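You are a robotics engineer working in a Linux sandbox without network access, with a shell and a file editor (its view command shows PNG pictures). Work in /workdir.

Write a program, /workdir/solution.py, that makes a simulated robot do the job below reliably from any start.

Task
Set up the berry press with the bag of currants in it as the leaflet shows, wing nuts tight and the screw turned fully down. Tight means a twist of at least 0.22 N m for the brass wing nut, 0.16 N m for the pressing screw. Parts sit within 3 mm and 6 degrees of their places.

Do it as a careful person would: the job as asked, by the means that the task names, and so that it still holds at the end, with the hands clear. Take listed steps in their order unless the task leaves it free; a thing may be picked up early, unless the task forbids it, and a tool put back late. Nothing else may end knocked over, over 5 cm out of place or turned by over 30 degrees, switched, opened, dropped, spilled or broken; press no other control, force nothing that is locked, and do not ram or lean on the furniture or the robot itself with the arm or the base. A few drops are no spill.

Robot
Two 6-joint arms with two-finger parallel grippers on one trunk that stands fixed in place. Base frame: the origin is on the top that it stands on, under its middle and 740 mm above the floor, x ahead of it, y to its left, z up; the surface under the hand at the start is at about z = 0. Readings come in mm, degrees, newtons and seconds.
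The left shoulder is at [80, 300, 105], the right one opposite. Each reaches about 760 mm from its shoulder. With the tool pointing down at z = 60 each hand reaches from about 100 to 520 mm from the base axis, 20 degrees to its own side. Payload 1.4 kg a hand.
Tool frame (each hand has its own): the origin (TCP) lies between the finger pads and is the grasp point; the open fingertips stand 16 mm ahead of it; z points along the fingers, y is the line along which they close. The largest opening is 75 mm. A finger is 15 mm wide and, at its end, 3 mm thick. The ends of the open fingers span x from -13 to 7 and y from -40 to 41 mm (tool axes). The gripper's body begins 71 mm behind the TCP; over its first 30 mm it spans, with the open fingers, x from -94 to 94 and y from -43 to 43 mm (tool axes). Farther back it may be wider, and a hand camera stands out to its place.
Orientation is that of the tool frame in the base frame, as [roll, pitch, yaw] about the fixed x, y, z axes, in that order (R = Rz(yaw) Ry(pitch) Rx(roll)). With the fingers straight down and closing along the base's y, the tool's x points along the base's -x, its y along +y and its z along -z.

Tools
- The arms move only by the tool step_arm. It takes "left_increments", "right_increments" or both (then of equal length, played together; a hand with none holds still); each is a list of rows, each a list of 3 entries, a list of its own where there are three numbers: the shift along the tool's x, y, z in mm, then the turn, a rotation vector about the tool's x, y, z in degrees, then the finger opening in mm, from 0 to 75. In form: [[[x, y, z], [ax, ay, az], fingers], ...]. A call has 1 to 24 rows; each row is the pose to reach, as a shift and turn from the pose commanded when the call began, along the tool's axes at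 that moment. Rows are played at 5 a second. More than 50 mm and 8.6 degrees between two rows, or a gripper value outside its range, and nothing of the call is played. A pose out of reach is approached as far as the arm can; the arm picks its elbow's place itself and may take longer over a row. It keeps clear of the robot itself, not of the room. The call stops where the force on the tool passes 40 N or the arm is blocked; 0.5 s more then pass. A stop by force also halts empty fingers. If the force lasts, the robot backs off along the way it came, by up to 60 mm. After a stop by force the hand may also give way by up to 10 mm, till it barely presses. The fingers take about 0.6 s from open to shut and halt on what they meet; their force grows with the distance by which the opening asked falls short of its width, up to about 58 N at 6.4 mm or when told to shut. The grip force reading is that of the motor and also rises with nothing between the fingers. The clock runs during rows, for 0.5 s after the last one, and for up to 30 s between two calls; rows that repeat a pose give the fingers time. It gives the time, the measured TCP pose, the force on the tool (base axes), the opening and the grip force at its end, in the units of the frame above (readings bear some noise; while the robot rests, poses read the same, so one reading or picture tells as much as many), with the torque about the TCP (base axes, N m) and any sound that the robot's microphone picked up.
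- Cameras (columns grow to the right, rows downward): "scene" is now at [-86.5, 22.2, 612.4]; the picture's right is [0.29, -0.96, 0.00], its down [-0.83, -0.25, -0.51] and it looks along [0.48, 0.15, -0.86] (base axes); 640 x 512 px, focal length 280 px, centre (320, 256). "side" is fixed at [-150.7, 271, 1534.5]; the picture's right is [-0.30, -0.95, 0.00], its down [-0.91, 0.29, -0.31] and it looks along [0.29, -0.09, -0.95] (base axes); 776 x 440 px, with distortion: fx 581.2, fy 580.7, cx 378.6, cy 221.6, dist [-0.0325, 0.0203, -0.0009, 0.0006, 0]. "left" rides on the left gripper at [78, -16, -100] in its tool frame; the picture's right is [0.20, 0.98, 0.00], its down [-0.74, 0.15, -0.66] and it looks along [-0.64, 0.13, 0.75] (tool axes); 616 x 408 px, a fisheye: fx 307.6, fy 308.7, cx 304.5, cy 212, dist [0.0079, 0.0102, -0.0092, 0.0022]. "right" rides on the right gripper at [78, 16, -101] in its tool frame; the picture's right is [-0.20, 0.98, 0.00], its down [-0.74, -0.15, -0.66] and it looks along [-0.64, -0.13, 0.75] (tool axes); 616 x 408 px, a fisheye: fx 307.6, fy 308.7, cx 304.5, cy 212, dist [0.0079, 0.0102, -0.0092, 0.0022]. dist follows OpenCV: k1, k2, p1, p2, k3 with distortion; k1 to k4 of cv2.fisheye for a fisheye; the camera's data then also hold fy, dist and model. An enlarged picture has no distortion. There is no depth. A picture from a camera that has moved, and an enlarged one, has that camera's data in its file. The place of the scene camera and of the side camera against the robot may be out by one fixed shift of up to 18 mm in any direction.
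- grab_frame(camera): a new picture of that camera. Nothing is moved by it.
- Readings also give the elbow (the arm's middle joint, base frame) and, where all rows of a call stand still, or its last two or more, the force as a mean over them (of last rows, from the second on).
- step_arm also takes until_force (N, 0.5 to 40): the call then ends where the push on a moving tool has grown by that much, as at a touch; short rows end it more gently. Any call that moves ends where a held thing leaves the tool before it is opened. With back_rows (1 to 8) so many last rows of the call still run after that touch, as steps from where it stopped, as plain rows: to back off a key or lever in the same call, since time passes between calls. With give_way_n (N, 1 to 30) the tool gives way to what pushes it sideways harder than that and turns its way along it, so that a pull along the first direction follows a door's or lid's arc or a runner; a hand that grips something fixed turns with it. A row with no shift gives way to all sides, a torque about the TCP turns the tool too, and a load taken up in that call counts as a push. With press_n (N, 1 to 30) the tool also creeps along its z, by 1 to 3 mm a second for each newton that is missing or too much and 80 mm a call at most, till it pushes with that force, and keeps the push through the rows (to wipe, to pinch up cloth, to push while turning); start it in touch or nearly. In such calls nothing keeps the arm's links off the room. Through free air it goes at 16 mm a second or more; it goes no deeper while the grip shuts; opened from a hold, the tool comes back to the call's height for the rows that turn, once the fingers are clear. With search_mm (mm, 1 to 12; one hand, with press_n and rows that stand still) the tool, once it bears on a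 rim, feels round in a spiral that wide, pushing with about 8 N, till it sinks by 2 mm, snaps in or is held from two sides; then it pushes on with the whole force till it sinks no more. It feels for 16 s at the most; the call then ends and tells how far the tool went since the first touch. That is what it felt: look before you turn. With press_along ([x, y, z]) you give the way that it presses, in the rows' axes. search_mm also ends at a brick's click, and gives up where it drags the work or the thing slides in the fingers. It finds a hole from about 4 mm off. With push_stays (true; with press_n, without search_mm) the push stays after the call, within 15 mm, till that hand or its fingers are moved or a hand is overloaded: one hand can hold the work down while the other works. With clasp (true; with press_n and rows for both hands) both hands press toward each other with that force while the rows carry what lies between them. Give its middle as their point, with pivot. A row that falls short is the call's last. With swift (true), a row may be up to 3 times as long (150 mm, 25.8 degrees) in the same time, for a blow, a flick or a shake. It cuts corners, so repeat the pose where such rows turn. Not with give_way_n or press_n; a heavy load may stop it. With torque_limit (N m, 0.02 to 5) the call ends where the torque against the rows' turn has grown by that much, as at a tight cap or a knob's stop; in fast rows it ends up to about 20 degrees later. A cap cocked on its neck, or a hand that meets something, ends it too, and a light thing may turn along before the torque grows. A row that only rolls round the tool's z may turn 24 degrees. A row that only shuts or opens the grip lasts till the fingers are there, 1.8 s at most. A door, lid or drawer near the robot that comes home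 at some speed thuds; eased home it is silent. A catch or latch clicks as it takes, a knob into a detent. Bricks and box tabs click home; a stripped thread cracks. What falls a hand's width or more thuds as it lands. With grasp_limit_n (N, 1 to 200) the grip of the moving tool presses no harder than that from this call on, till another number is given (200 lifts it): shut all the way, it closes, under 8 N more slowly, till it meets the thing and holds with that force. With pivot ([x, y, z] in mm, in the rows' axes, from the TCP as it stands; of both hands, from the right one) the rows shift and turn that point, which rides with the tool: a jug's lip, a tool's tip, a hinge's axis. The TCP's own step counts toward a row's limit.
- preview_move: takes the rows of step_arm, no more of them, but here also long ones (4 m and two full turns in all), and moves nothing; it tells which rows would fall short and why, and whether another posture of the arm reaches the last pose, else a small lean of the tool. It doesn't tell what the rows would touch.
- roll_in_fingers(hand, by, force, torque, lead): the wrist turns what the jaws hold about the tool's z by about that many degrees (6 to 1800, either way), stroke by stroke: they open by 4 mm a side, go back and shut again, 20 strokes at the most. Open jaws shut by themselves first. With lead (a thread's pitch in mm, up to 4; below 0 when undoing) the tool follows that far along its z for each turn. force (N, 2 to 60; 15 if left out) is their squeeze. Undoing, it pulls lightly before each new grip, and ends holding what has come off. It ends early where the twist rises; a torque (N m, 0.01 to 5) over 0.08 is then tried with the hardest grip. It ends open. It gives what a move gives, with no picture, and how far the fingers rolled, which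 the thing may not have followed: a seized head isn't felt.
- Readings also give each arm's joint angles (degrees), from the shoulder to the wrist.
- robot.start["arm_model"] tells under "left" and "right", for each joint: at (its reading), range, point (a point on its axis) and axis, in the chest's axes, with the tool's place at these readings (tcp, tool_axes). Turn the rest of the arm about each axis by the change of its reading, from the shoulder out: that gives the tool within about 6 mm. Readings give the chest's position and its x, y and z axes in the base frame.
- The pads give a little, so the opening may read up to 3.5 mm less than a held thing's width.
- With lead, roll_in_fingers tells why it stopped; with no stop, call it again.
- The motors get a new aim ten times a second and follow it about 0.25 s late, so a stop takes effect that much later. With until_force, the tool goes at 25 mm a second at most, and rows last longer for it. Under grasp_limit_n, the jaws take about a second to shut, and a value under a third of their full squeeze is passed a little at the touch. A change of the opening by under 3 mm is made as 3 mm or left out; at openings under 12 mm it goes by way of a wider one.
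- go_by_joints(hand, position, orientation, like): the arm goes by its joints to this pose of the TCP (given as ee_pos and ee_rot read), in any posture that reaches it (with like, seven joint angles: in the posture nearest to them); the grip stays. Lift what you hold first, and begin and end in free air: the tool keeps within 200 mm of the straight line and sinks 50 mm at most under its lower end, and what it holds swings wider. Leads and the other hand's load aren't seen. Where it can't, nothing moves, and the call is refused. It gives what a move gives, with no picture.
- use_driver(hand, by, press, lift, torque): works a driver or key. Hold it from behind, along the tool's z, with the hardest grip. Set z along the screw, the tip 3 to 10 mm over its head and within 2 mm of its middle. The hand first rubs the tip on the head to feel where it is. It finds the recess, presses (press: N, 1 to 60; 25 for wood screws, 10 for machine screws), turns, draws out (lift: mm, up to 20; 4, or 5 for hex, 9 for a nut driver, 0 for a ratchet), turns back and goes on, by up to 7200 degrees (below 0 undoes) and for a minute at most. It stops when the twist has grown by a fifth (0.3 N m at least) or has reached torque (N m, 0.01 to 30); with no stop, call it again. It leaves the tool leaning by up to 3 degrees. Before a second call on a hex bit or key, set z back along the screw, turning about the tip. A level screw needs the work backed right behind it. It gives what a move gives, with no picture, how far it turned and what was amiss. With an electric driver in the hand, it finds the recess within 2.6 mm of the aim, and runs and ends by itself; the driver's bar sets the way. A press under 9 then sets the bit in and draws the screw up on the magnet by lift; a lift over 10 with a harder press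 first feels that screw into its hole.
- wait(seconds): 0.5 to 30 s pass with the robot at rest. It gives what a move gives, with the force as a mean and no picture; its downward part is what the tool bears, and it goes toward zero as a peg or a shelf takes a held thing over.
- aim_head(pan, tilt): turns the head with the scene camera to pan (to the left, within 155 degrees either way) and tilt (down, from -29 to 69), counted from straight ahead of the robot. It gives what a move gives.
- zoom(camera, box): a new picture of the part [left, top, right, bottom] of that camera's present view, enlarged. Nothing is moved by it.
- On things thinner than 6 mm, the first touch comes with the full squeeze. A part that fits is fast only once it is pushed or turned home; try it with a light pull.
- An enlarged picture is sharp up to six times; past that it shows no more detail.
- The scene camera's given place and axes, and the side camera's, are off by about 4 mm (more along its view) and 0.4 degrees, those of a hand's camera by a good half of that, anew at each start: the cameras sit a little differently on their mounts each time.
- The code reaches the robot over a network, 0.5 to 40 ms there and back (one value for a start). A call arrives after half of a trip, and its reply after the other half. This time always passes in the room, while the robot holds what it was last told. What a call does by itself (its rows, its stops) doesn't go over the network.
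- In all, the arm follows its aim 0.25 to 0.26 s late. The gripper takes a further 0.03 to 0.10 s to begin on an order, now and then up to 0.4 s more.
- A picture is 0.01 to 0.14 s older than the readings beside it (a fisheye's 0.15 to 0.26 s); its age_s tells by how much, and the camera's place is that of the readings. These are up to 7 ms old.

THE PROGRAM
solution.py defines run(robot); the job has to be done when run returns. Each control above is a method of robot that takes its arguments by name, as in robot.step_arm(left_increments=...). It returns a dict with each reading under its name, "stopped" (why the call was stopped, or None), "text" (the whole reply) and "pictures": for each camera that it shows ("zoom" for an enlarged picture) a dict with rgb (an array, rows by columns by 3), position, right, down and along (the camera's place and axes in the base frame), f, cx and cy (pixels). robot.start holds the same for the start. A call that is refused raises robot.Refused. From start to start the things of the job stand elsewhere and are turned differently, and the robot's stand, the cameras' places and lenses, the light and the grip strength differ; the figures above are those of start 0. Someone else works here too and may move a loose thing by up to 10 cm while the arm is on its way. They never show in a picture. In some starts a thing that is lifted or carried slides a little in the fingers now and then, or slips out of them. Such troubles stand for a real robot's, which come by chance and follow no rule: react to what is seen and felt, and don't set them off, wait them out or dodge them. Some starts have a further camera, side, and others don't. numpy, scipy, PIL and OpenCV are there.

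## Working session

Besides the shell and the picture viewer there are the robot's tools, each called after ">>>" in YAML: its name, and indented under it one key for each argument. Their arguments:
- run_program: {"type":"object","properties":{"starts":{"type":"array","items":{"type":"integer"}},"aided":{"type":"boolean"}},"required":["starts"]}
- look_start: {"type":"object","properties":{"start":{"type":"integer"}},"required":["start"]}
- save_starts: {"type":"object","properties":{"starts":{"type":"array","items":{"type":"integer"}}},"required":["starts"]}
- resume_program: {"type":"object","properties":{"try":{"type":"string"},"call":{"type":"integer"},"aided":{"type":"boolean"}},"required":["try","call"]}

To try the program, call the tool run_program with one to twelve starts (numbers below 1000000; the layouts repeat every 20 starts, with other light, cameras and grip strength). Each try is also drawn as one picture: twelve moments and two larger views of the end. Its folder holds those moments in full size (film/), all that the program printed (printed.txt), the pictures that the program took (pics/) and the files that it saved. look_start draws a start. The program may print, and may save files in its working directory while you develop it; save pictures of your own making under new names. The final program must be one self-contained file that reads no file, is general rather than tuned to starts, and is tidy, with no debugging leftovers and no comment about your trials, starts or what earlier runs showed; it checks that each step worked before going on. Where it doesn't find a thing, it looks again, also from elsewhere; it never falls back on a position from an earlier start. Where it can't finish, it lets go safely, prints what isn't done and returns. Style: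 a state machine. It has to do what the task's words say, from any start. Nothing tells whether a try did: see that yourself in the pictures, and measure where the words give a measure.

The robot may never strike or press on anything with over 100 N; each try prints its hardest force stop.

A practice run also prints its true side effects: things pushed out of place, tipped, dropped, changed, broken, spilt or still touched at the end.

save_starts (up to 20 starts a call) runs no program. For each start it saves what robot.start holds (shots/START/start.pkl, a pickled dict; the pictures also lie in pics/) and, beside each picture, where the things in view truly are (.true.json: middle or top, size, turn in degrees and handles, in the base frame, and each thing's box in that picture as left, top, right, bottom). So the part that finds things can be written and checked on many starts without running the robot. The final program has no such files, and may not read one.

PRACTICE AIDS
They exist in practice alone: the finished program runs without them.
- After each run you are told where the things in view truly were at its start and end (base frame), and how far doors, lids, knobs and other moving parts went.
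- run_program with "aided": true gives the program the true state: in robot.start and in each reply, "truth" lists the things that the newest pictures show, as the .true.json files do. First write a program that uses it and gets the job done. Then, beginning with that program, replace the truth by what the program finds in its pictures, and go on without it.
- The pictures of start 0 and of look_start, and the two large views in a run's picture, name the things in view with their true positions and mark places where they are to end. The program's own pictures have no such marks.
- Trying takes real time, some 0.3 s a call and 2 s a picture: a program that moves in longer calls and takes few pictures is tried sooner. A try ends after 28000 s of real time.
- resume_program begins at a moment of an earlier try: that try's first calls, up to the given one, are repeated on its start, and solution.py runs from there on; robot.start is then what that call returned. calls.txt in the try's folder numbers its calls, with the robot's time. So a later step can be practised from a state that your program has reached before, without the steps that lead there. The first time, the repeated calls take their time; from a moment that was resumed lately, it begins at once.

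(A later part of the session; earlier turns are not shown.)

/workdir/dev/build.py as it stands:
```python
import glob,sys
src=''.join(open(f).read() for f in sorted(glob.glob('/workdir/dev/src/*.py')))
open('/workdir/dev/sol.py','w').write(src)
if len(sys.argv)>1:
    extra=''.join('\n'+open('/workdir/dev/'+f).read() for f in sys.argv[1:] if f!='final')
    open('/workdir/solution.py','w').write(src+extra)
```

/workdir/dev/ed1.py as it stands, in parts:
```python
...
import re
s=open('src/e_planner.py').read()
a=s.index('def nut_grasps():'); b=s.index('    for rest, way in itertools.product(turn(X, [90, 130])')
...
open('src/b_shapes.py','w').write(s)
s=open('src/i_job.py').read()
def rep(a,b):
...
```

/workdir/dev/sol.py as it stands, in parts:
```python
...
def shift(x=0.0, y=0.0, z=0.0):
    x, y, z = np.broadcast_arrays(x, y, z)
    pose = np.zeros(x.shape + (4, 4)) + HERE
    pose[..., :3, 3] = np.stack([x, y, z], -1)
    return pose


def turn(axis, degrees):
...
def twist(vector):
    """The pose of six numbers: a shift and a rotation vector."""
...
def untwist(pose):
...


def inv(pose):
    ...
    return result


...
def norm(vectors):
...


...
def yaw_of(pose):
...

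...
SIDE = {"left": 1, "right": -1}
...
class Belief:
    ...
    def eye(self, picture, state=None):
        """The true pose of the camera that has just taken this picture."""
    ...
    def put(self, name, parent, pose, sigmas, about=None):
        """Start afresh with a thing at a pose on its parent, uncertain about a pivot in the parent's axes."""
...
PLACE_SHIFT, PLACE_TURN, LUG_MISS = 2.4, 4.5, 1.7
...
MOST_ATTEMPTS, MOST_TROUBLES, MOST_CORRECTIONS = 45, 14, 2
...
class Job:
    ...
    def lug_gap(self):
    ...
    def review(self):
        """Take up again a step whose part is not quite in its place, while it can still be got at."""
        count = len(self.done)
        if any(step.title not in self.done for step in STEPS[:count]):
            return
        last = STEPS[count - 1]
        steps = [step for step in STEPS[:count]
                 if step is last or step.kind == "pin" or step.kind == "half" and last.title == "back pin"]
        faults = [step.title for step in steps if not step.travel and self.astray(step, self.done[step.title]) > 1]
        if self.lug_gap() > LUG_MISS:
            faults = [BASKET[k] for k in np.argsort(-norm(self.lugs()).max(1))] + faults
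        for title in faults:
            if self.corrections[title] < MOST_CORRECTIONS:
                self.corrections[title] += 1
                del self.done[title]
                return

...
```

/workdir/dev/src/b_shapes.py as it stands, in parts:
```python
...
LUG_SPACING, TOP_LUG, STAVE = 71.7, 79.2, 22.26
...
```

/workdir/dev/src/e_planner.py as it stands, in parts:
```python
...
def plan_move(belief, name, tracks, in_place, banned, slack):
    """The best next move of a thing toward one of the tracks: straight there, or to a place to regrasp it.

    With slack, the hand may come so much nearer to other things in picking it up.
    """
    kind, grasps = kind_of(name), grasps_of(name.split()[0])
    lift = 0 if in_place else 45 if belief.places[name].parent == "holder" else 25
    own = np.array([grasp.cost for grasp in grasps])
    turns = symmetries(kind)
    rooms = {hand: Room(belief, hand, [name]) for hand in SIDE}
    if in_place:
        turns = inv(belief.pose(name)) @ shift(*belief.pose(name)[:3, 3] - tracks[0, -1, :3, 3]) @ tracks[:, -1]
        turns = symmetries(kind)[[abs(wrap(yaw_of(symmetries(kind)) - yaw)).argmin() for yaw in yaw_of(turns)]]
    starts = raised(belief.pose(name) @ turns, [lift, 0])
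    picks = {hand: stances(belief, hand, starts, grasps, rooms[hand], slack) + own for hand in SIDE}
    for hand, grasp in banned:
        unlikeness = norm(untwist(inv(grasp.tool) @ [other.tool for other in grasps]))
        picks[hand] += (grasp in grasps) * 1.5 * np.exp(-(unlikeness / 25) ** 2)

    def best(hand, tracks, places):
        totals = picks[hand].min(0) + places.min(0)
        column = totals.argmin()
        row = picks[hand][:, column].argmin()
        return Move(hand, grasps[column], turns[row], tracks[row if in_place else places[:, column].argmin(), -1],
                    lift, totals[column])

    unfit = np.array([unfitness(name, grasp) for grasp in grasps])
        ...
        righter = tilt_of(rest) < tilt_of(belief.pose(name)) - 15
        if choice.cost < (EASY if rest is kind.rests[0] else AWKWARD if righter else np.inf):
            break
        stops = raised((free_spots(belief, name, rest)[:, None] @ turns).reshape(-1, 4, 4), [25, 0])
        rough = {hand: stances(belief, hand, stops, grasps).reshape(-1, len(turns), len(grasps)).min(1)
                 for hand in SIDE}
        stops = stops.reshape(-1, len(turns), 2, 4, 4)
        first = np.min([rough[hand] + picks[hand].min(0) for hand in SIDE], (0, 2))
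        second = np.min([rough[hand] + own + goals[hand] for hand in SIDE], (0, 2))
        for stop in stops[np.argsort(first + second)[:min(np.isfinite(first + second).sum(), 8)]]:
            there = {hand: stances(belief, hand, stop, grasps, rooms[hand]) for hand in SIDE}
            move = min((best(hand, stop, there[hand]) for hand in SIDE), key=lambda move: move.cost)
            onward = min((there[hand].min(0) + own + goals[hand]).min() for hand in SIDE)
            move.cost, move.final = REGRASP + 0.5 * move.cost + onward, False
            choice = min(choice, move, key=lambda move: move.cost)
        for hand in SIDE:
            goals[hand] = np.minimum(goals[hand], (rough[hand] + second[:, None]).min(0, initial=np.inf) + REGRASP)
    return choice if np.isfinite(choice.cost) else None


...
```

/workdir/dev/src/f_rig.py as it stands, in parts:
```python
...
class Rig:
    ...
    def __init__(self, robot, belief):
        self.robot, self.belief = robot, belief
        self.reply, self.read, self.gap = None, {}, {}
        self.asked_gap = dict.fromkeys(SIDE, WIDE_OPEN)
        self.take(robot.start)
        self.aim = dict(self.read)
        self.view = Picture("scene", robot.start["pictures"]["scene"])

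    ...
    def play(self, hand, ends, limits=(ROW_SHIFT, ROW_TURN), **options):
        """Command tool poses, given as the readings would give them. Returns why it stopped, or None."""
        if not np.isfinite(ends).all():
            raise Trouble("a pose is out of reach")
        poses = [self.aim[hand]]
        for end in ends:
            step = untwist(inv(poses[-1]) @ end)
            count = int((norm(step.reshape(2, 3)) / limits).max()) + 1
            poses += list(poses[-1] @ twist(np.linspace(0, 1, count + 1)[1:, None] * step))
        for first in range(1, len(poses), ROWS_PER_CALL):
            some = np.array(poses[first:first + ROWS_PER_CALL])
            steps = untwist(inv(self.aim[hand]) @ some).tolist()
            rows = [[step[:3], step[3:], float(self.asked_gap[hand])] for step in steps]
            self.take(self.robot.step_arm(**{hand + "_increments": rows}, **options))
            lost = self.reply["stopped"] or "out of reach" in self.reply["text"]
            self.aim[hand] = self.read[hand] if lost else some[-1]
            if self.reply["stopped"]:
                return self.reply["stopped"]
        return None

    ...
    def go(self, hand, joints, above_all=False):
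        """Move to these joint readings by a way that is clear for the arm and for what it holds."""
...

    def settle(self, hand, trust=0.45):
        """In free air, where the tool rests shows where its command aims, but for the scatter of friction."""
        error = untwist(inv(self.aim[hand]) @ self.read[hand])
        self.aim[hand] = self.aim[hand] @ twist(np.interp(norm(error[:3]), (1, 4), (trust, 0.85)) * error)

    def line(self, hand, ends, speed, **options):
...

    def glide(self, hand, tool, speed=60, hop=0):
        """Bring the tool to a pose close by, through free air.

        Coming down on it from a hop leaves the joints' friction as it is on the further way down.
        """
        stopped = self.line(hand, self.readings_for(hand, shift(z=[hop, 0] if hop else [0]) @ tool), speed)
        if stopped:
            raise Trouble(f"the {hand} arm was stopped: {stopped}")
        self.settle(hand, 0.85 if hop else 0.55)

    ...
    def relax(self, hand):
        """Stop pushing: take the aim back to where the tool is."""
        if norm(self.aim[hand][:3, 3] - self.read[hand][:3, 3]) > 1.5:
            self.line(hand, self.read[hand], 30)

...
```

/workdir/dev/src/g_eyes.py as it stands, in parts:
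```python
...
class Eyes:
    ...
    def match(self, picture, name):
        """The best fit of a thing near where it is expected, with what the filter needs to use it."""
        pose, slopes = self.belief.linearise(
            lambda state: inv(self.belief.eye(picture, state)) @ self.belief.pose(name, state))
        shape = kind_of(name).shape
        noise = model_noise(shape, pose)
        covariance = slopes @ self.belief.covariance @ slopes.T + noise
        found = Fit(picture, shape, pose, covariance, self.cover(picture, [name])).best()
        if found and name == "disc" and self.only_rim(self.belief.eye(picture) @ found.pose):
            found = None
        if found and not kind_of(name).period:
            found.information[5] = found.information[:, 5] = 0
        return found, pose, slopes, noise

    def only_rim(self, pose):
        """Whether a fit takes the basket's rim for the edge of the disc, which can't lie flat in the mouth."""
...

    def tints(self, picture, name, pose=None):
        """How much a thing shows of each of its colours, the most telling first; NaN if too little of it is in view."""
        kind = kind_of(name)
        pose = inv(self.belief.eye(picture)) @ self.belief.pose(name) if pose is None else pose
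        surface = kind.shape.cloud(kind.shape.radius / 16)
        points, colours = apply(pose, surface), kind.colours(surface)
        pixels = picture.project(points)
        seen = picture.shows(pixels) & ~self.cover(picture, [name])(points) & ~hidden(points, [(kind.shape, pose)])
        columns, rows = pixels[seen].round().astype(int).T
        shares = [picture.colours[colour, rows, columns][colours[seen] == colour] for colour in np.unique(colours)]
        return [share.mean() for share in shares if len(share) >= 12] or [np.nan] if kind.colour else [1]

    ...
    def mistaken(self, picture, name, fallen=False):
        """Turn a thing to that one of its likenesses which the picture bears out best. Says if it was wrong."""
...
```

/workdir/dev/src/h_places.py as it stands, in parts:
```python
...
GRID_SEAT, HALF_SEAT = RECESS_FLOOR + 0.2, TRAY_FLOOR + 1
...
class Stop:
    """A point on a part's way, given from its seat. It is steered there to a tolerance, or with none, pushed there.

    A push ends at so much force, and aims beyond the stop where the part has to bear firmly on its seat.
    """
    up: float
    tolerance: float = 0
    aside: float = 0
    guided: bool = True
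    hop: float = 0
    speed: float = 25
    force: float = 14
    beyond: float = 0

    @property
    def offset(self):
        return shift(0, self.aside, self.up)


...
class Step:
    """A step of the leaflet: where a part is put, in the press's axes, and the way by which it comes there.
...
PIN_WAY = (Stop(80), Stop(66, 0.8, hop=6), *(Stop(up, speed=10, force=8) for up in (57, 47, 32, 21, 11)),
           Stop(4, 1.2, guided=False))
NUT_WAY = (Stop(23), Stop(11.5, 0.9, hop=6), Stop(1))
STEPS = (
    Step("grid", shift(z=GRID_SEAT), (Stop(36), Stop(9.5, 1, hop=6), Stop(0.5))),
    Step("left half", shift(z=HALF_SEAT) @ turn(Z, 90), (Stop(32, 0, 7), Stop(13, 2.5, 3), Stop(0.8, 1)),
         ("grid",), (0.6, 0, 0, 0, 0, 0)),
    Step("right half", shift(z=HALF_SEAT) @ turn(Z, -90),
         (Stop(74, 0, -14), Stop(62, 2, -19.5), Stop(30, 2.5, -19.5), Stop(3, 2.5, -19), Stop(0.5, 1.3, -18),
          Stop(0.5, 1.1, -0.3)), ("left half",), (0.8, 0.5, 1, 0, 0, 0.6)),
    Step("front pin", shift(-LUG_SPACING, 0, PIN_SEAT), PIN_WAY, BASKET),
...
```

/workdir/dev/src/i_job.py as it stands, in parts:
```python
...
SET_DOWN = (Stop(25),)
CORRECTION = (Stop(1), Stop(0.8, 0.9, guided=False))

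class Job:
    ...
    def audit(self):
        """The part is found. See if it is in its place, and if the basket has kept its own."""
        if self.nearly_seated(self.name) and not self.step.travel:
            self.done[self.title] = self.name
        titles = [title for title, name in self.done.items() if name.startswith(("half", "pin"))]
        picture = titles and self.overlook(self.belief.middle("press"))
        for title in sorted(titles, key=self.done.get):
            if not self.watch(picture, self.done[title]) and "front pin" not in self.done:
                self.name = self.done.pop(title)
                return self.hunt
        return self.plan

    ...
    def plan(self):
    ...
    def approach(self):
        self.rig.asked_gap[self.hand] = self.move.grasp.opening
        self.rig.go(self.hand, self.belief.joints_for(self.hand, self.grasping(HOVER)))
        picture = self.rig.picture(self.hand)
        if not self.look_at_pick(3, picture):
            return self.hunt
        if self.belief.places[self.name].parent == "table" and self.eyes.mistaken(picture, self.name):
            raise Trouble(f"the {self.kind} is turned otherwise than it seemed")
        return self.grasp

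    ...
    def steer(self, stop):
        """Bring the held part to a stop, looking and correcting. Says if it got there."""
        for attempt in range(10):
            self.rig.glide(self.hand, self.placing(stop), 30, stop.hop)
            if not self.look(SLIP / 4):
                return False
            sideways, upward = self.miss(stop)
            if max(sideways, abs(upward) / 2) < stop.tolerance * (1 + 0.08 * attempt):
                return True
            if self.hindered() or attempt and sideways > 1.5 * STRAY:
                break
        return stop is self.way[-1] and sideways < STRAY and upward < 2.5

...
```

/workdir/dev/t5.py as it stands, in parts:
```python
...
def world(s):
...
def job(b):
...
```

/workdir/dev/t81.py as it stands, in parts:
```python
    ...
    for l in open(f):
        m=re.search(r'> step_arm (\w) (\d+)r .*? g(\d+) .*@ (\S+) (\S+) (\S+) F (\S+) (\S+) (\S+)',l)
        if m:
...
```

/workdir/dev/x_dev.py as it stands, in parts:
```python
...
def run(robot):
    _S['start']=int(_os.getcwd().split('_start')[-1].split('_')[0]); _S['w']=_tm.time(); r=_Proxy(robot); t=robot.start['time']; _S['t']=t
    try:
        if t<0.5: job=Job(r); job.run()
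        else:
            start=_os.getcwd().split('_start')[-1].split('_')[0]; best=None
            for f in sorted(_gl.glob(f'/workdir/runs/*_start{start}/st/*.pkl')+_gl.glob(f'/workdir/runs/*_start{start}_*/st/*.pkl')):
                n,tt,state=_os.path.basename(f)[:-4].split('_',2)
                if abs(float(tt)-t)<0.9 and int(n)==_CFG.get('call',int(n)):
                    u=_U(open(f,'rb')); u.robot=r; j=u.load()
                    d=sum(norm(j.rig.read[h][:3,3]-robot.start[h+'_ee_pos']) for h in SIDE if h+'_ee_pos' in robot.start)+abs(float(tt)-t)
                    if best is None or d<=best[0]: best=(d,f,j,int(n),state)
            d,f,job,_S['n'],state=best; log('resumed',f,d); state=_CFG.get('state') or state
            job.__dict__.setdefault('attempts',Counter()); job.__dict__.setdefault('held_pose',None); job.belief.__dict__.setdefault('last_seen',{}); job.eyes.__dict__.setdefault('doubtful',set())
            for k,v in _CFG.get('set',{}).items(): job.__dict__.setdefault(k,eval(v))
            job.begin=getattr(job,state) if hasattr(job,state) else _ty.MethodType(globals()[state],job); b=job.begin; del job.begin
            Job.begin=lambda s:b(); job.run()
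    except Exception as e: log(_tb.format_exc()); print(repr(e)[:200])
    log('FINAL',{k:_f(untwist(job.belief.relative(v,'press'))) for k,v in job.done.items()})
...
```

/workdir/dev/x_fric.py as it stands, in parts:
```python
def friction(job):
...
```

```bash
cd /workdir/dev && export OMP_NUM_THREADS=1 && python3 - <<'E'
def sub(p,old,new):
    t=open(p).read(); assert t.count(old)==1,(p,old,t.count(old)); open(p,'w').write(t.replace(old,new))
p='src/f_rig.py'
sub(p,'''        self.aim = dict(self.read)
''','''        self.aim, self.strain = dict(self.read), np.zeros(6)
''')
sub(p,'''            self.aim[hand] = self.read[hand] if lost else some[-1]
''','''            self.aim[hand], self.strain = (self.read[hand], np.zeros(6)) if lost else (some[-1], self.strain)
''')
sub(p,'''    def settle(self, hand, trust=0.45):
        """In free air, where the tool rests shows where its command aims, but for the scatter of friction."""
        error = untwist(inv(self.aim[hand]) @ self.read[hand])
        self.aim[hand] = self.aim[hand] @ twist(np.interp(norm(error[:3]), (1, 4), (trust, 0.85)) * error)
''','''    def settle(self, hand, trust=0.45, rubbing=False):
        """In free air, where the tool rests shows where its command aims, but for the scatter of friction.

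        While the load rubs on something, what is made good in this way strains the arm, and is noted.
        """
        error = untwist(inv(self.aim[hand]) @ self.read[hand])
        error *= np.interp(norm(error[:3]), (1, 4), (trust, 0.85))
        self.aim[hand], self.strain = self.aim[hand] @ twist(error), (self.strain - error) * rubbing
''')
sub(p,'''    def glide(self, hand, tool, speed=60, hop=0):
        """Bring the tool to a pose close by, through free air.
''','''    def glide(self, hand, tool, speed=60, hop=0, rubbing=False):
        """Bring the tool to a pose close by, where nothing bars the way.
''')
sub(p,'''0.85 if hop else 0.55)''','''0.85 if hop else 0.55, rubbing)''')
sub(p,'''        """Stop pushing: take the aim back to where the tool is."""
        if norm(self.aim[hand][:3, 3] - self.read[hand][:3, 3]) > 1.5:
''','''        """Stop pushing: take the aim back to where the tool is, so that it does not spring away when it lets go."""
        self.aim[hand], self.strain = self.aim[hand] @ twist(self.strain), np.zeros(6)
        if norm(untwist(inv(self.aim[hand]) @ self.read[hand])) > 1.6:
''')
p='src/h_places.py'
sub(p,'''    hop: float = 0
''','''    hop: float = 0
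    rubs: bool = False
''')
sub(p,'''           Stop(4, 1.2, guided=False))''','''           Stop(4, 1.2, guided=False, rubs=True))''')
sub(p,'''    Step("left half", shift(z=HALF_SEAT) @ turn(Z, 90), (Stop(32, 0, 7), Stop(13, 2.5, 3), Stop(0.8, 1)),
''','''    Step("left half", shift(z=HALF_SEAT) @ turn(Z, 90), (Stop(32, 0, 7), Stop(13, 2.5, 3), Stop(0.8, 1, rubs=True)),
''')
sub(p,'''Stop(3, 2.5, -19), Stop(0.5, 1.3, -18),
          Stop(0.5, 1.1, -0.3)), ("left half",), (0.8, 0.5, 1, 0, 0, 0.6)),''','''Stop(3, 2.5, -19),
          Stop(0.5, 1.3, -18, rubs=True), Stop(0.5, 1.1, -0.3, rubs=True)), ("left half",), (0.8, 0.5, 1, 0, 0, 0.6)),''')
p='src/i_job.py'
sub(p,'Stop(0.8, 0.9, guided=False))','Stop(0.8, 0.9, guided=False, rubs=True))')
sub(p,'30, stop.hop)','30, stop.hop, stop.rubs)')
sub(p,'''        if self.belief.places[self.name].parent == "table" and self.eyes.mistaken(picture, self.name):''','''        if self.eyes.mistaken(picture, self.name):''')
sub(p,'''        for title in sorted(titles, key=self.done.get):
''','''        for title in sorted(titles, key=self.done.get):
            self.eyes.mistaken(picture, self.done[title])
''')
p='src/g_eyes.py'
sub(p,'''        if found and name == "disc" and self.only_rim(self.belief.eye(picture) @ found.pose):
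            found = None
''','''        if found and name == "disc" and self.only_rim(self.belief.eye(picture) @ found.pose):
            found = None
        if found and name.startswith("half") and self.wrong_staves(name, pose, found):
            found = None
''')
sub(p,'''    def tints(self''','''    def wrong_staves(self, name, pose, found):
        """Whether a fit may take each stave of a half on the press for the next: too little is in view to tell."""
        turned = abs(yaw_of(inv(pose) @ found.pose))
        return self.belief.places[name].parent == "press" and found.in_view < 0.45 and turned > STAVE / 2

    def tints(self''')
p='src/e_planner.py'
sub(p,'''    own = np.array([grasp.cost for grasp in grasps])
''','''    own = {hand: np.array([float(grasp.cost) for grasp in grasps]) for hand in SIDE}
    for hand, grasp in banned:
        unlikeness = norm(untwist(inv(grasp.tool) @ [other.tool for other in grasps]))
        own[hand] += (grasp in grasps) * 1.5 * np.exp(-(unlikeness / 25) ** 2)
''')
sub(p,'''slack) + own for hand in SIDE}
    for hand, grasp in banned:
        unlikeness = norm(untwist(inv(grasp.tool) @ [other.tool for other in grasps]))
        picks[hand] += (grasp in grasps) * 1.5 * np.exp(-(unlikeness / 25) ** 2)
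''','''slack) + own[hand] for hand in SIDE}
''')
sub(p,'rough[hand] + own + goals','rough[hand] + own[hand] + goals')
sub(p,'.min(0) + own + goals','.min(0) + own[hand] + goals')
E
python3 build.py; cat > t82.py <<'E'
from t5 import *
for s in (0,1,2,3,5,7,11,15,17):
    out=[]
    for k in (2,3,5):
        b=world(s); j=job(b); names=['grid','half 1','half 2','pin 1','pin 2'][:k]
        for st,n in zip(STEPS,names): b.put(n,'press',st.seat@turn(Z,7*(n=='grid')),np.zeros(6)); j.done[st.title]=n
        del j.done['grid']; j.review=lambda:None
        try:
            r=j.plan(); m=j.move
            out.append(f"{r.__name__} {m.hand[0]}{m.grasp.lean} w{m.grasp.width} c{m.cost:.1f}" if r==j.approach else r.__name__)
        except Trouble as e: out.append('NONE')
    print(s,out)
E
python3 t82.py; sed -n '/^def grid_solids/,/^def /p' src/b_shapes.py
```

```text
def grid_solids():
    slats = [box((x - 5.3, x + 5.3), (-length, length), (0.2, GRID_HEIGHT - 0.2))
             for x, length in ((0, 45), (29, 33.4), (-29, 33.4))]
    return [tube(42.7, 51.4, 0, GRID_HEIGHT, sides=48)] + slats


def half_solids():Traceback (most recent call last):
  File "/workdir/dev/t82.py", line 9, in <module>
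    r=j.plan(); m=j.move
                  ^^^^^^
AttributeError: 'Job' object has no attribute 'move'. Did you mean: 'shove'?
```

```bash
cd /workdir/dev && export OMP_NUM_THREADS=1 && sed -i 's/r=j.plan(); m=j.move/j.move=None; r=j.plan(); m=j.move/' t82.py && python3 t82.py; for f in ../runs/0[456]*/log.txt; do grep "^\[.*FINAL" $f | grep -o "'grid': '[^']*'" | awk -v f=$f '{y=$7+0; y=(y+450)%180-90; if (y>2.2||y<-2.2) print f, y}'; done; ls ../runs/0[456]*/log.txt | wc -l
```

```text
0 ['shove', 'shove', 'shove']
1 ['shove', 'shove', 'shove']
2 ['shove', 'shove', 'shove']
3 ['shove', 'shove', 'shove']
5 ['shove', 'shove', 'shove']
7 ['shove', 'shove', 'shove']
11 ['shove', 'shove', 'shove']
15 ['shove', 'shove', 'shove']
17 ['shove', 'shove', 'shove']
../runs/068_start158/log.txt -7.2
72
```

```bash
cd /workdir/dev && export OMP_NUM_THREADS=1 && python3 - <<'E'
def sub(p,old,new):
    t=open(p).read(); assert t.count(old)==1,(p,old,t.count(old)); open(p,'w').write(t.replace(old,new))
p='src/i_job.py'
sub(p,'''            if self.corrections[title] < MOST_CORRECTIONS:
''','''            if self.corrections[title] < MOST_CORRECTIONS * (3 if self.lug_gap() > 2 * LUG_MISS else 1):
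''')
E
./cf && python3 build.py x_dev.py; awk 'length>120' sol.py; sed -i "s/job.__dict__.setdefault('held_pose',None);/job.__dict__.setdefault('held_pose',None); job.rig.__dict__.setdefault('strain',np.zeros(6));/" x_dev.py; python3 build.py x_dev.py; timeout 300 python3 t5.py all 1 18
```

```text
1 gr:l16w57z7(2.3) ha:l24(1.3) ha:r24(1.9) pi:r24(1.4) pi:r32(1.7) ba:r24(1.1) di:r16(0.9) yo:r24(2.7) nu:l24(2.3)/l120 nu:l48(3.4)/r120 sc:r0w13z43(8.8)>l40w13z43(5.2)/r0 12
18 gr:l8w28z7(3.5) ha:l24(4.4) ha:l24(1.3) pi:l32(1.4) pi:l48(3.4) ba:l24(0.9) di:l16(0.8) yo:r48(4.2) nu:l24(4.3)/l120 nu:r40(2.7)/l128 sc:l32w12z77(7.7)>l16w13z43(3.2)/l0 10
```

>>> run_program:
  starts: [156,158,161,162,163,164]

```text
start 156: the program ran to its end; ended at 1280 s after 931 calls; force stops 0; side effects: none; picture: runs/069_start156/film.png
truly, at the start (base frame, mm): wooden drain grid middle [496.0, 114.0, 8.0], turned -16.0 degrees; stave basket half middle [170.0, 106.0, 45.0], turned -127.0 degrees; stave basket half middle [319.0, 269.0, 45.0], turned -61.0 degrees; brass-headed pin middle [270.0, -369.0, 47.0], turned -108.0 degrees; brass-headed pin middle [252.0, -422.0, 47.0], turned -108.0 degrees; tied bag of currants middle [514.0, -37.0, 37.0], turned 104.0 degrees; green pressing disc middle [185.0, -113.0, 14.0], turned 16.0 degrees; green yoke middle [495.0, -471.0, 9.0], turned -24.0 degrees; brass wing nut middle [520.0, -267.0, 11.0], turned 73.0 degrees; brass wing nut middle [165.0, -361.0, 11.0], turned -90.0 degrees; pressing screw middle [270.0, -255.0, 10.0], turned 174.0 degrees; pin holder middle [297.0, -408.0, 20.0], turned -108.0 degrees; must basin middle [690.0, 430.0, 43.0], turned -90.0 degrees; berry press leaflet middle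 [704.0, -39.0, 133.0], turned -92.0 degrees
truly, at the end (base frame, mm): wooden drain grid middle [349.0, -50.0, 38.0], turned -92.0 degrees; stave basket half middle [350.0, -76.0, 81.0], turned 90.0 degrees; stave basket half middle [350.0, -24.0, 81.0], turned -90.0 degrees; brass-headed pin middle [422.0, -50.0, 94.0], turned -60.0 degrees; brass-headed pin middle [278.0, -50.0, 94.0], turned -31.0 degrees; tied bag of currants middle [350.0, -50.0, 83.0], turned 105.0 degrees; green pressing disc middle [351.0, -51.0, 112.0], turned 45.0 degrees; green yoke middle [350.0, -51.0, 153.0], turned 90.0 degrees; brass wing nut middle [350.0, 50.0, 169.0], turned 33.0 degrees; brass wing nut middle [350.0, -150.0, 169.0], turned -176.0 degrees; pressing screw middle [350.0, -51.0, 170.0], turned 76.0 degrees
yoke: the yoke has slipped out of the fingers
right nut: the right arm was stopped: stopped in row 15 (right hand): the held thing left the tool; the commanded pose is now the measured one
The press is set up.
done 11 {'yoke': 1, 'right nut': 1} {'left half': 2, 'right half': 2, 'yoke': 1} sim 1280 wall 1378 calls 931 rss 490

start 158: the program ran to its end; ended at 1134 s after 829 calls; force stops 0; side effects: none; picture: runs/069_start158/film.png
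truly, at the start (base frame, mm): wooden drain grid middle [437.0, 581.0, 8.0], turned -64.0 degrees; stave basket half middle [261.0, 304.0, 45.0], turned 157.0 degrees; stave basket half middle [244.0, 563.0, 45.0], turned -158.0 degrees; brass-headed pin middle [270.0, -199.0, 47.0], turned -74.0 degrees; brass-headed pin middle [286.0, -253.0, 47.0], turned -74.0 degrees; tied bag of currants middle [453.0, 422.0, 37.0], turned -72.0 degrees; green pressing disc middle [134.0, 120.0, 14.0], turned 145.0 degrees; green yoke middle [526.0, -183.0, 9.0], turned 17.0 degrees; brass wing nut middle [89.0, -49.0, 11.0], turned -72.0 degrees; brass wing nut middle [474.0, 275.0, 11.0], turned -149.0 degrees; pressing screw middle [498.0, -47.0, 10.0], turned 104.0 degrees; pin holder middle [315.0, -216.0, 20.0], turned -74.0 degrees; berry press leaflet middle [706.0, 221.0, 133.0], turned -87.0 degrees
truly, at the end (base frame, mm): wooden drain grid middle [350.0, 151.0, 38.0], turned -90.0 degrees; stave basket half middle [349.0, 125.0, 81.0], turned 91.0 degrees; stave basket half middle [349.0, 177.0, 81.0], turned -89.0 degrees; brass-headed pin middle [277.0, 149.0, 94.0], turned -45.0 degrees; brass-headed pin middle [422.0, 151.0, 94.0], turned -15.0 degrees; tied bag of currants middle [350.0, 150.0, 83.0], turned -118.0 degrees; green pressing disc middle [350.0, 151.0, 112.0], turned 160.0 degrees; green yoke middle [350.0, 150.0, 153.0], turned 90.0 degrees; brass wing nut middle [350.0, 50.0, 169.0], turned -146.0 degrees; brass wing nut middle [350.0, 250.0, 169.0], turned -113.0 degrees; pressing screw middle [350.0, 150.0, 170.0], turned 132.0 degrees
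The press is set up.
done 11 {} {'left half': 1, 'right half': 1, 'yoke': 1} sim 1134 wall 1228 calls 829 rss 484

start 161: the program ran to its end; ended at 1192 s after 798 calls; force stops 0; side effects: none; picture: runs/069_start161/film.png
truly, at the start (base frame, mm): wooden drain grid middle [420.0, 304.0, 8.0], turned 31.0 degrees; stave basket half middle [144.0, 147.0, 45.0], turned 106.0 degrees; stave basket half middle [402.0, 134.0, 45.0], turned -75.0 degrees; brass-headed pin middle [223.0, -505.0, 47.0], turned -54.0 degrees; brass-headed pin middle [256.0, -550.0, 47.0], turned -54.0 degrees; tied bag of currants middle [443.0, -2.0, 37.0], turned 99.0 degrees; green pressing disc middle [216.0, -331.0, 14.0], turned -101.0 degrees; green yoke middle [412.0, -374.0, 9.0], turned -76.0 degrees; brass wing nut middle [184.0, -67.0, 11.0], turned -86.0 degrees; brass wing nut middle [144.0, -160.0, 11.0], turned -130.0 degrees; pressing screw middle [208.0, -235.0, 11.0], turned 177.0 degrees; berry press leaflet middle [627.0, -193.0, 133.0], turned -92.0 degrees; pin holder middle [270.0, -505.0, 20.0], turned -54.0 degrees; must basin middle [640.0, 380.0, 43.0], turned -90.0 degrees
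truly, at the end (base frame, mm): wooden drain grid middle [300.0, -100.0, 38.0], turned -89.0 degrees; stave basket half middle [300.0, -126.0, 81.0], turned 91.0 degrees; stave basket half middle [300.0, -73.0, 81.0], turned -90.0 degrees; brass-headed pin middle [228.0, -101.0, 94.0], turned 46.0 degrees; brass-headed pin middle [372.0, -98.0, 94.0], turned 0.0 degrees; tied bag of currants middle [299.0, -100.0, 83.0], turned 82.0 degrees; green pressing disc middle [300.0, -99.0, 112.0], turned -10.0 degrees; green yoke middle [300.0, -100.0, 153.0], turned 90.0 degrees; brass wing nut middle [300.0, -200.0, 169.0], turned -85.0 degrees; brass wing nut middle [300.0, 0.0, 169.0], turned -50.0 degrees; pressing screw middle [300.0, -100.0, 170.0], turned 91.0 degrees
bag: the bag has slipped out of the fingers
yoke: the yoke does not go into its place
The press is set up.
done 11 {'bag': 1, 'yoke': 1} {} sim 1192 wall 1234 calls 798 rss 510

start 162: the program ran to its end; ended at 1161 s after 821 calls; force stops 0; side effects: none; picture: runs/069_start162/film.png
truly, at the start (base frame, mm): wooden drain grid middle [334.0, 645.0, 8.0], turned 158.0 degrees; stave basket half middle [243.0, 478.0, 45.0], turned 40.0 degrees; stave basket half middle [166.0, 630.0, 45.0], turned 80.0 degrees; brass-headed pin middle [240.0, -79.0, 47.0], turned -97.0 degrees; brass-headed pin middle [233.0, -134.0, 47.0], turned -97.0 degrees; tied bag of currants middle [518.0, 316.0, 37.0], turned -81.0 degrees; green pressing disc middle [288.0, 42.0, 14.0], turned -19.0 degrees; green yoke middle [418.0, -200.0, 9.0], turned -99.0 degrees; brass wing nut middle [558.0, 195.0, 11.0], turned 147.0 degrees; brass wing nut middle [554.0, -49.0, 11.0], turned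 -153.0 degrees; pressing screw middle [238.0, -254.0, 10.0], turned 8.0 degrees; pin holder middle [275.0, -111.0, 20.0], turned -97.0 degrees; berry press leaflet middle [716.0, 249.0, 133.0], turned -90.0 degrees
truly, at the end (base frame, mm): wooden drain grid middle [350.0, 250.0, 38.0], turned 90.0 degrees; stave basket half middle [350.0, 277.0, 81.0], turned -90.0 degrees; stave basket half middle [350.0, 225.0, 81.0], turned 90.0 degrees; brass-headed pin middle [422.0, 252.0, 94.0], turned -29.0 degrees; brass-headed pin middle [278.0, 251.0, 94.0], turned -39.0 degrees; tied bag of currants middle [349.0, 251.0, 83.0], turned -64.0 degrees; green pressing disc middle [350.0, 250.0, 112.0], turned 27.0 degrees; green yoke middle [350.0, 249.0, 153.0], turned -90.0 degrees; brass wing nut middle [350.0, 350.0, 169.0], turned 160.0 degrees; brass wing nut middle [350.0, 150.0, 169.0], turned -130.0 degrees; pressing screw middle [350.0, 249.0, 170.0], turned 127.0 degrees
The press is set up.
done 11 {} {'right half': 1, 'left half': 1} sim 1161 wall 1250 calls 821 rss 484

start 163: the program ran to its end; ended at 2933 s after 1570 calls; force stops 4, the hardest at 53 N; side effects: none; picture: runs/069_start163/film.png
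truly, at the start (base frame, mm): wooden drain grid middle [427.0, 254.0, 8.0], turned -73.0 degrees; stave basket half middle [264.0, 232.0, 45.0], turned 56.0 degrees; stave basket half middle [321.0, 458.0, 45.0], turned -28.0 degrees; brass-headed pin middle [192.0, -333.0, 47.0], turned -81.0 degrees; brass-headed pin middle [201.0, -388.0, 47.0], turned -81.0 degrees; tied bag of currants middle [499.0, 80.0, 37.0], turned 71.0 degrees; green pressing disc middle [219.0, -129.0, 14.0], turned -80.0 degrees; green yoke middle [434.0, -194.0, 9.0], turned -106.0 degrees; brass wing nut middle [530.0, -205.0, 11.0], turned -25.0 degrees; brass wing nut middle [207.0, 119.0, 11.0], turned -75.0 degrees; pressing screw middle [308.0, -379.0, 10.0], turned 11.0 degrees; pin holder middle [234.0, -354.0, 20.0], turned -81.0 degrees; berry press leaflet middle [694.0, 48.0, 133.0], turned -86.0 degrees; must basin middle [690.0, 530.0, 43.0], turned -90.0 degrees
truly, at the end (base frame, mm): wooden drain grid middle [350.0, 51.0, 38.0], turned -90.0 degrees; stave basket half middle [350.0, 23.0, 81.0], turned 90.0 degrees; stave basket half middle [350.0, 75.0, 81.0], turned -90.0 degrees; brass-headed pin middle [422.0, 50.0, 94.0], turned -73.0 degrees; brass-headed pin middle [278.0, 49.0, 94.0], turned 24.0 degrees; tied bag of currants middle [350.0, 49.0, 83.0], turned 71.0 degrees; green pressing disc middle [350.0, 50.0, 112.0], turned -50.0 degrees; green yoke middle [350.0, 50.0, 153.0], turned -90.0 degrees; brass wing nut middle [350.0, -50.0, 169.0], turned 18.0 degrees; brass wing nut middle [350.0, 150.0, 169.0], turned -50.0 degrees; pressing screw middle [350.0, 50.0, 189.0], turned 164.0 degrees
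grid: the left arm was stopped: stopped in row 4 (left hand): the held thing left the tool; the commanded pose is now the measured one
disc: the disc has slipped out of the fingers
right nut: the nut has slipped out of the fingers
screw: the screw is not to be seen on its thread
screw: the right arm was stopped: stopped in row 11 (right hand): the force on the tool passed its limit at 45 N (the readings are from after the stop); the commanded pose is now the measured one
screw: the left arm was stopped: stopped in row 11 (left hand): the arm was blocked (hand on something outside); the commanded pose is now the measured one
screw: the left arm was stopped: stopped in row 3 (left hand): the force on the tool passed its limit at 44 N (the readings are from after the stop); the commanded pose is now the measured one
screw: the left arm was stopped: stopped in row 5 (left hand): the arm was blocked (hand on something outside); the commanded pose is now the measured one
screw: the screw is not to be seen
screw: no hand can take the screw to its place
screw: no hand can take the screw to its place
screw: no hand can take the screw to its place
screw: the fingers shut to 0 mm, not on the screw
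front pin: the right arm was stopped: stopped in row 5 (right hand): the force on the tool passed its limit at 46 N (the readings are from after the stop); the commanded pose is now the measured one
screw: the left arm was stopped: stopped in row 5 (left hand): the force on the tool passed its limit at 53 N (the readings are from after the stop); the commanded pose is now the measured one
screw: the fingers shut to 0 mm, not on the screw
screw: no hand can take the screw to its place
screw: no hand can take the screw to its place
screw: no hand can take the screw to its place
Not done: screw
done 10 {'grid': 1, 'disc': 1, 'right nut': 1, 'screw': 15, 'front pin': 1} {'left half': 1, 'front pin': 2, 'yoke': 1} sim 2933 wall 2657 calls 1570 rss 485

start 164: the program ran to its end; ended at 1126 s after 837 calls; force stops 0; side effects: none; picture: runs/069_start164/film.png
truly, at the start (base frame, mm): wooden drain grid middle [487.0, 546.0, 8.0], turned 178.0 degrees; stave basket half middle [221.0, 305.0, 45.0], turned 9.0 degrees; stave basket half middle [365.0, 442.0, 45.0], turned 2.0 degrees; brass-headed pin middle [371.0, -158.0, 47.0], turned -111.0 degrees; brass-headed pin middle [351.0, -210.0, 47.0], turned -111.0 degrees; tied bag of currants middle [511.0, 346.0, 37.0], turned 52.0 degrees; green pressing disc middle [130.0, 93.0, 14.0], turned -10.0 degrees; green yoke middle [537.0, -138.0, 9.0], turned 97.0 degrees; brass wing nut middle [474.0, 124.0, 11.0], turned 55.0 degrees; brass wing nut middle [504.0, 198.0, 11.0], turned -128.0 degrees; pressing screw middle [275.0, -49.0, 10.0], turned -175.0 degrees; pin holder middle [396.0, -197.0, 20.0], turned -111.0 degrees; berry press leaflet middle [699.0, 200.0, 133.0], turned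 -90.0 degrees
truly, at the end (base frame, mm): wooden drain grid middle [349.0, 200.0, 38.0], turned 89.0 degrees; stave basket half middle [350.0, 174.0, 81.0], turned 90.0 degrees; stave basket half middle [351.0, 227.0, 81.0], turned -90.0 degrees; brass-headed pin middle [278.0, 200.0, 94.0], turned -78.0 degrees; brass-headed pin middle [422.0, 200.0, 94.0], turned -47.0 degrees; tied bag of currants middle [349.0, 200.0, 83.0], turned 54.0 degrees; green pressing disc middle [350.0, 200.0, 112.0], turned 51.0 degrees; green yoke middle [350.0, 200.0, 153.0], turned 90.0 degrees; brass wing nut middle [350.0, 100.0, 169.0], turned -55.0 degrees; brass wing nut middle [350.0, 300.0, 169.0], turned 175.0 degrees; pressing screw middle [350.0, 200.0, 170.0], turned 128.0 degrees
The press is set up.
done 11 {} {'left half': 2, 'right half': 1} sim 1126 wall 1246 calls 837 rss 456
```

```bash
cd /workdir/dev && cp -r src src_bak17; n=$(grep -n "not to be seen on its thread" ../runs/069_start163/log.txt | head -1 | cut -d: -f1); sed -n "$((n-50)),$((n+14))p" ../runs/069_start163/log.txt | sed 's/> step_arm />/; s/  */ /g; s/ | on [a-z]* [-0-9. ]*|/ |/; s/inn [-0-9. ]*|/|/; s/ M .*gap/ gap/' | grep -v "see . press\|see . yoke\|see . half\|see . pin" | cut -c1-150
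```

```text
[817 1167] == grasp | screw screw wall 1237
[818 1169] >l 5r -1.6 0.2 25.3 | -0.1 0.2 -0.6 g29 @ 165.5 -141.3 43.7 F 1.3 -1.9 1.0 gap 29.4 0.1 
[819 1169] see l screw OK q0.64 v1.00 | at 140.7 -189.2 5.6
[820 1170] >l 5r -0.4 -1.1 18.4 | -0.1 0.1 -0.2 g29 @ 161.7 -147.1 26.8 F -0.9 1.9 0.7 gap 29.4 0.0 
[821 1170] see l screw OK q0.69 v0.99 | at 140.7 -189.4 5.8
[822 1172] >l 3r 0.0 0.0 0.0 | 0.0 0.0 0.0 g0 grasp_limit_n=60 @ 161.7 -147.1 25.8 F -1.2 2.8 1.0 gap 13.6 56.2 
[823 1173] >l 4r -8.5 -0.0 -23.5 | 0.0 0.0 0.0 g0 @ 161.1 -146.9 45.8 F 1.7 -0.2 -3.6 gap 13.6 55.9 
[824 1173] see l screw OK q0.76 v0.88 | at 139.3 -189.2 25.2
[824 1173] == carry | screw screw wall 1243
[825 1178] >l 19r 175.5 70.2 -263.0 | -24.2 80.2 45.3 g0 @ 334.8 49.0 232.6 F 0.9 0.8 -0.7 gap 13.6 55.9 
[826 1178] see l screw OK q0.86 v0.87 | press -3.9 0.1 176.6 -1.8 0.8 -74.1
[826 1178] == fit | screw screw wall 1248
[827 1179] >l 5r -9.8 1.3 5.3 | -0.3 1.2 0.4 g0 @ 336.3 48.3 219.3 F 0.1 -0.9 -1.5 gap 13.6 56.3 
[828 1179] see l screw OK q0.89 v0.86 | press -2.5 -0.9 163.4 -0.5 1.0 -74.8
[829 1181] >l 6r 2.7 -0.3 0.4 | -0.1 0.8 -0.4 g0 @ 337.5 47.6 221.0 F -0.8 -1.1 -0.9 gap 13.6 56.2 
[830 1181] see l screw OK q0.87 v0.87 | press -0.6 -2.3 165.2 -0.0 0.1 -74.8
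[831 1183] >l 6r 1.3 -1.6 0.5 | 0.2 0.0 -0.1 g0 @ 337.9 50.2 222.0 F -0.7 -1.2 -1.1 gap 13.6 55.8 
[832 1183] see l screw OK q0.88 v0.86 | press -0.3 0.3 166.3 -0.1 0.2 -74.9
[833 1185] >l 4r -11.7 0.2 4.7 | 0.2 0.2 -0.2 g0 until_force=14 @ 338.7 49.6 210.5 F -3.8 0.8 2.3 gap 13.6 56.1 
[834 1185] see l screw OK q0.84 v0.88 | press 1.7 0.2 155.0 1.4 -1.0 -74.9
[834 1185] == release | screw screw wall 1257
[835 1186] >l 1r 0.0 0.0 0.0 | 0.0 0.0 0.0 g29 @ 338.9 49.9 214.5 F -0.8 -0.5 0.7 gap 29.7 0.0 
[836 1187] >l 5r 5.0 1.2 -40.9 | -0.2 2.0 -0.5 g29 @ 305.5 40.0 235.0 F 0.4 3.3 -1.3 gap 29.7 0.0 
[836 1187] == check | screw screw wall 1259
[837 1187] see l screw OK q0.70 v0.97 | press 0.8 1.0 154.5 0.8 0.7 -74.4
[837 1187] == plan | screw screw wall 1260
[837 1187] == prepare_screw | screw screw wall 1260
[838 1190] >l 1r 0.0 0.0 -0.0 | 0.0 0.0 0.0 g0 grasp_limit_n=10 @ 305.8 40.3 234.9 F 0.0 -1.0 0.4 gap 0.0 0.1 
[839 1195] >l 24r 38.2 -20.4 1.7 | 39.9 -56.4 -130.6 g0 @ 311.5 66.2 270.0 F -1.9 1.1 -2.9 gap 0.0 0.0 
[840 1196] >l 1r 0.0 0.0 0.0 | 0.0 0.0 -0.0 g0 @ 311.9 66.1 270.5 F -1.7 1.4 -3.1 gap 0.0 0.0 
[841 1196] see l screw OK q0.67 v0.73 | press -0.6 -0.6 155.0 0.9 0.4 104.7
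[841 1196] tint screw 0.10
[841 1196] !! Trouble the screw is not to be seen on its thread
[841 1196] == recover | screw screw wall 1265
[842 1197] >l 1r 0.0 0.0 0.0 | 0.0 0.0 0.0 g20 @ 310.8 67.0 269.2 F -1.2 0.0 -1.8 gap 19.9 0.0 
[843 1198] >l 4r -9.7 -0.3 -11.4 | 0.0 0.0 0.0 g20 @ 311.3 66.8 285.7 F -1.8 1.9 -3.4 gap 19.9 0.1 
[843 1198] == plan | screw screw wall 1266
[843 1198] == search | screw screw wall 1266
[844 1200] >l 5r 142.3 38.2 29.6 | 1.1 21.3 4.1 g20 @ 262.7 149.1 170.9 F 1.4 -2.3 2.0 gap 19.9 0.1 
[845 1201] >l 1r 0.0 0.0 0.0 | 0.0 0.0 0.0 g75 @ 262.0 149.6 171.0 F 1.7 -1.2 1.5 gap 74.9 0.1 
[846 1201] sift 0.30L q0.59 t65 275 38 30 | 0.30L q0.37 t82 274 85 40 | 0.32L q0.33 t82 279 29 29 | 0.30L q0.31 t82 312 94 69
[846 1201] discover l screw 335.4 49.9 0.0 FOUND 277.2 29.6 28.2 tilt 55 1s
[847 1206] >l 14r 24.2 -46.3 57.7 | 37.9 3.3 -91.6 g75 @ 227.0 116.1 105.8 F 2.1 -0.5 1.9 gap 74.9 0.0 
[848 1206] see l screw OK q0.60 v0.25 | press -104.0 -28.0 4.7 69.3 31.4 147.3
[848 1206] tint screw 0.26
[849 1212] >l 24r 32.7 -46.8 -9.1 | 36.1 8.1 -175.7 g75 @ 234.0 85.4 155.8 F 1.0 0.9 0.2 gap 74.9 0.1 
[850 1213] >l 5r -6.5 -2.3 9.4 | 5.2 8.3 27.6 g75 @ 233.3 76.3 148.4 F 1.2 1.8 -1.4 gap 74.9 0.1 
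```

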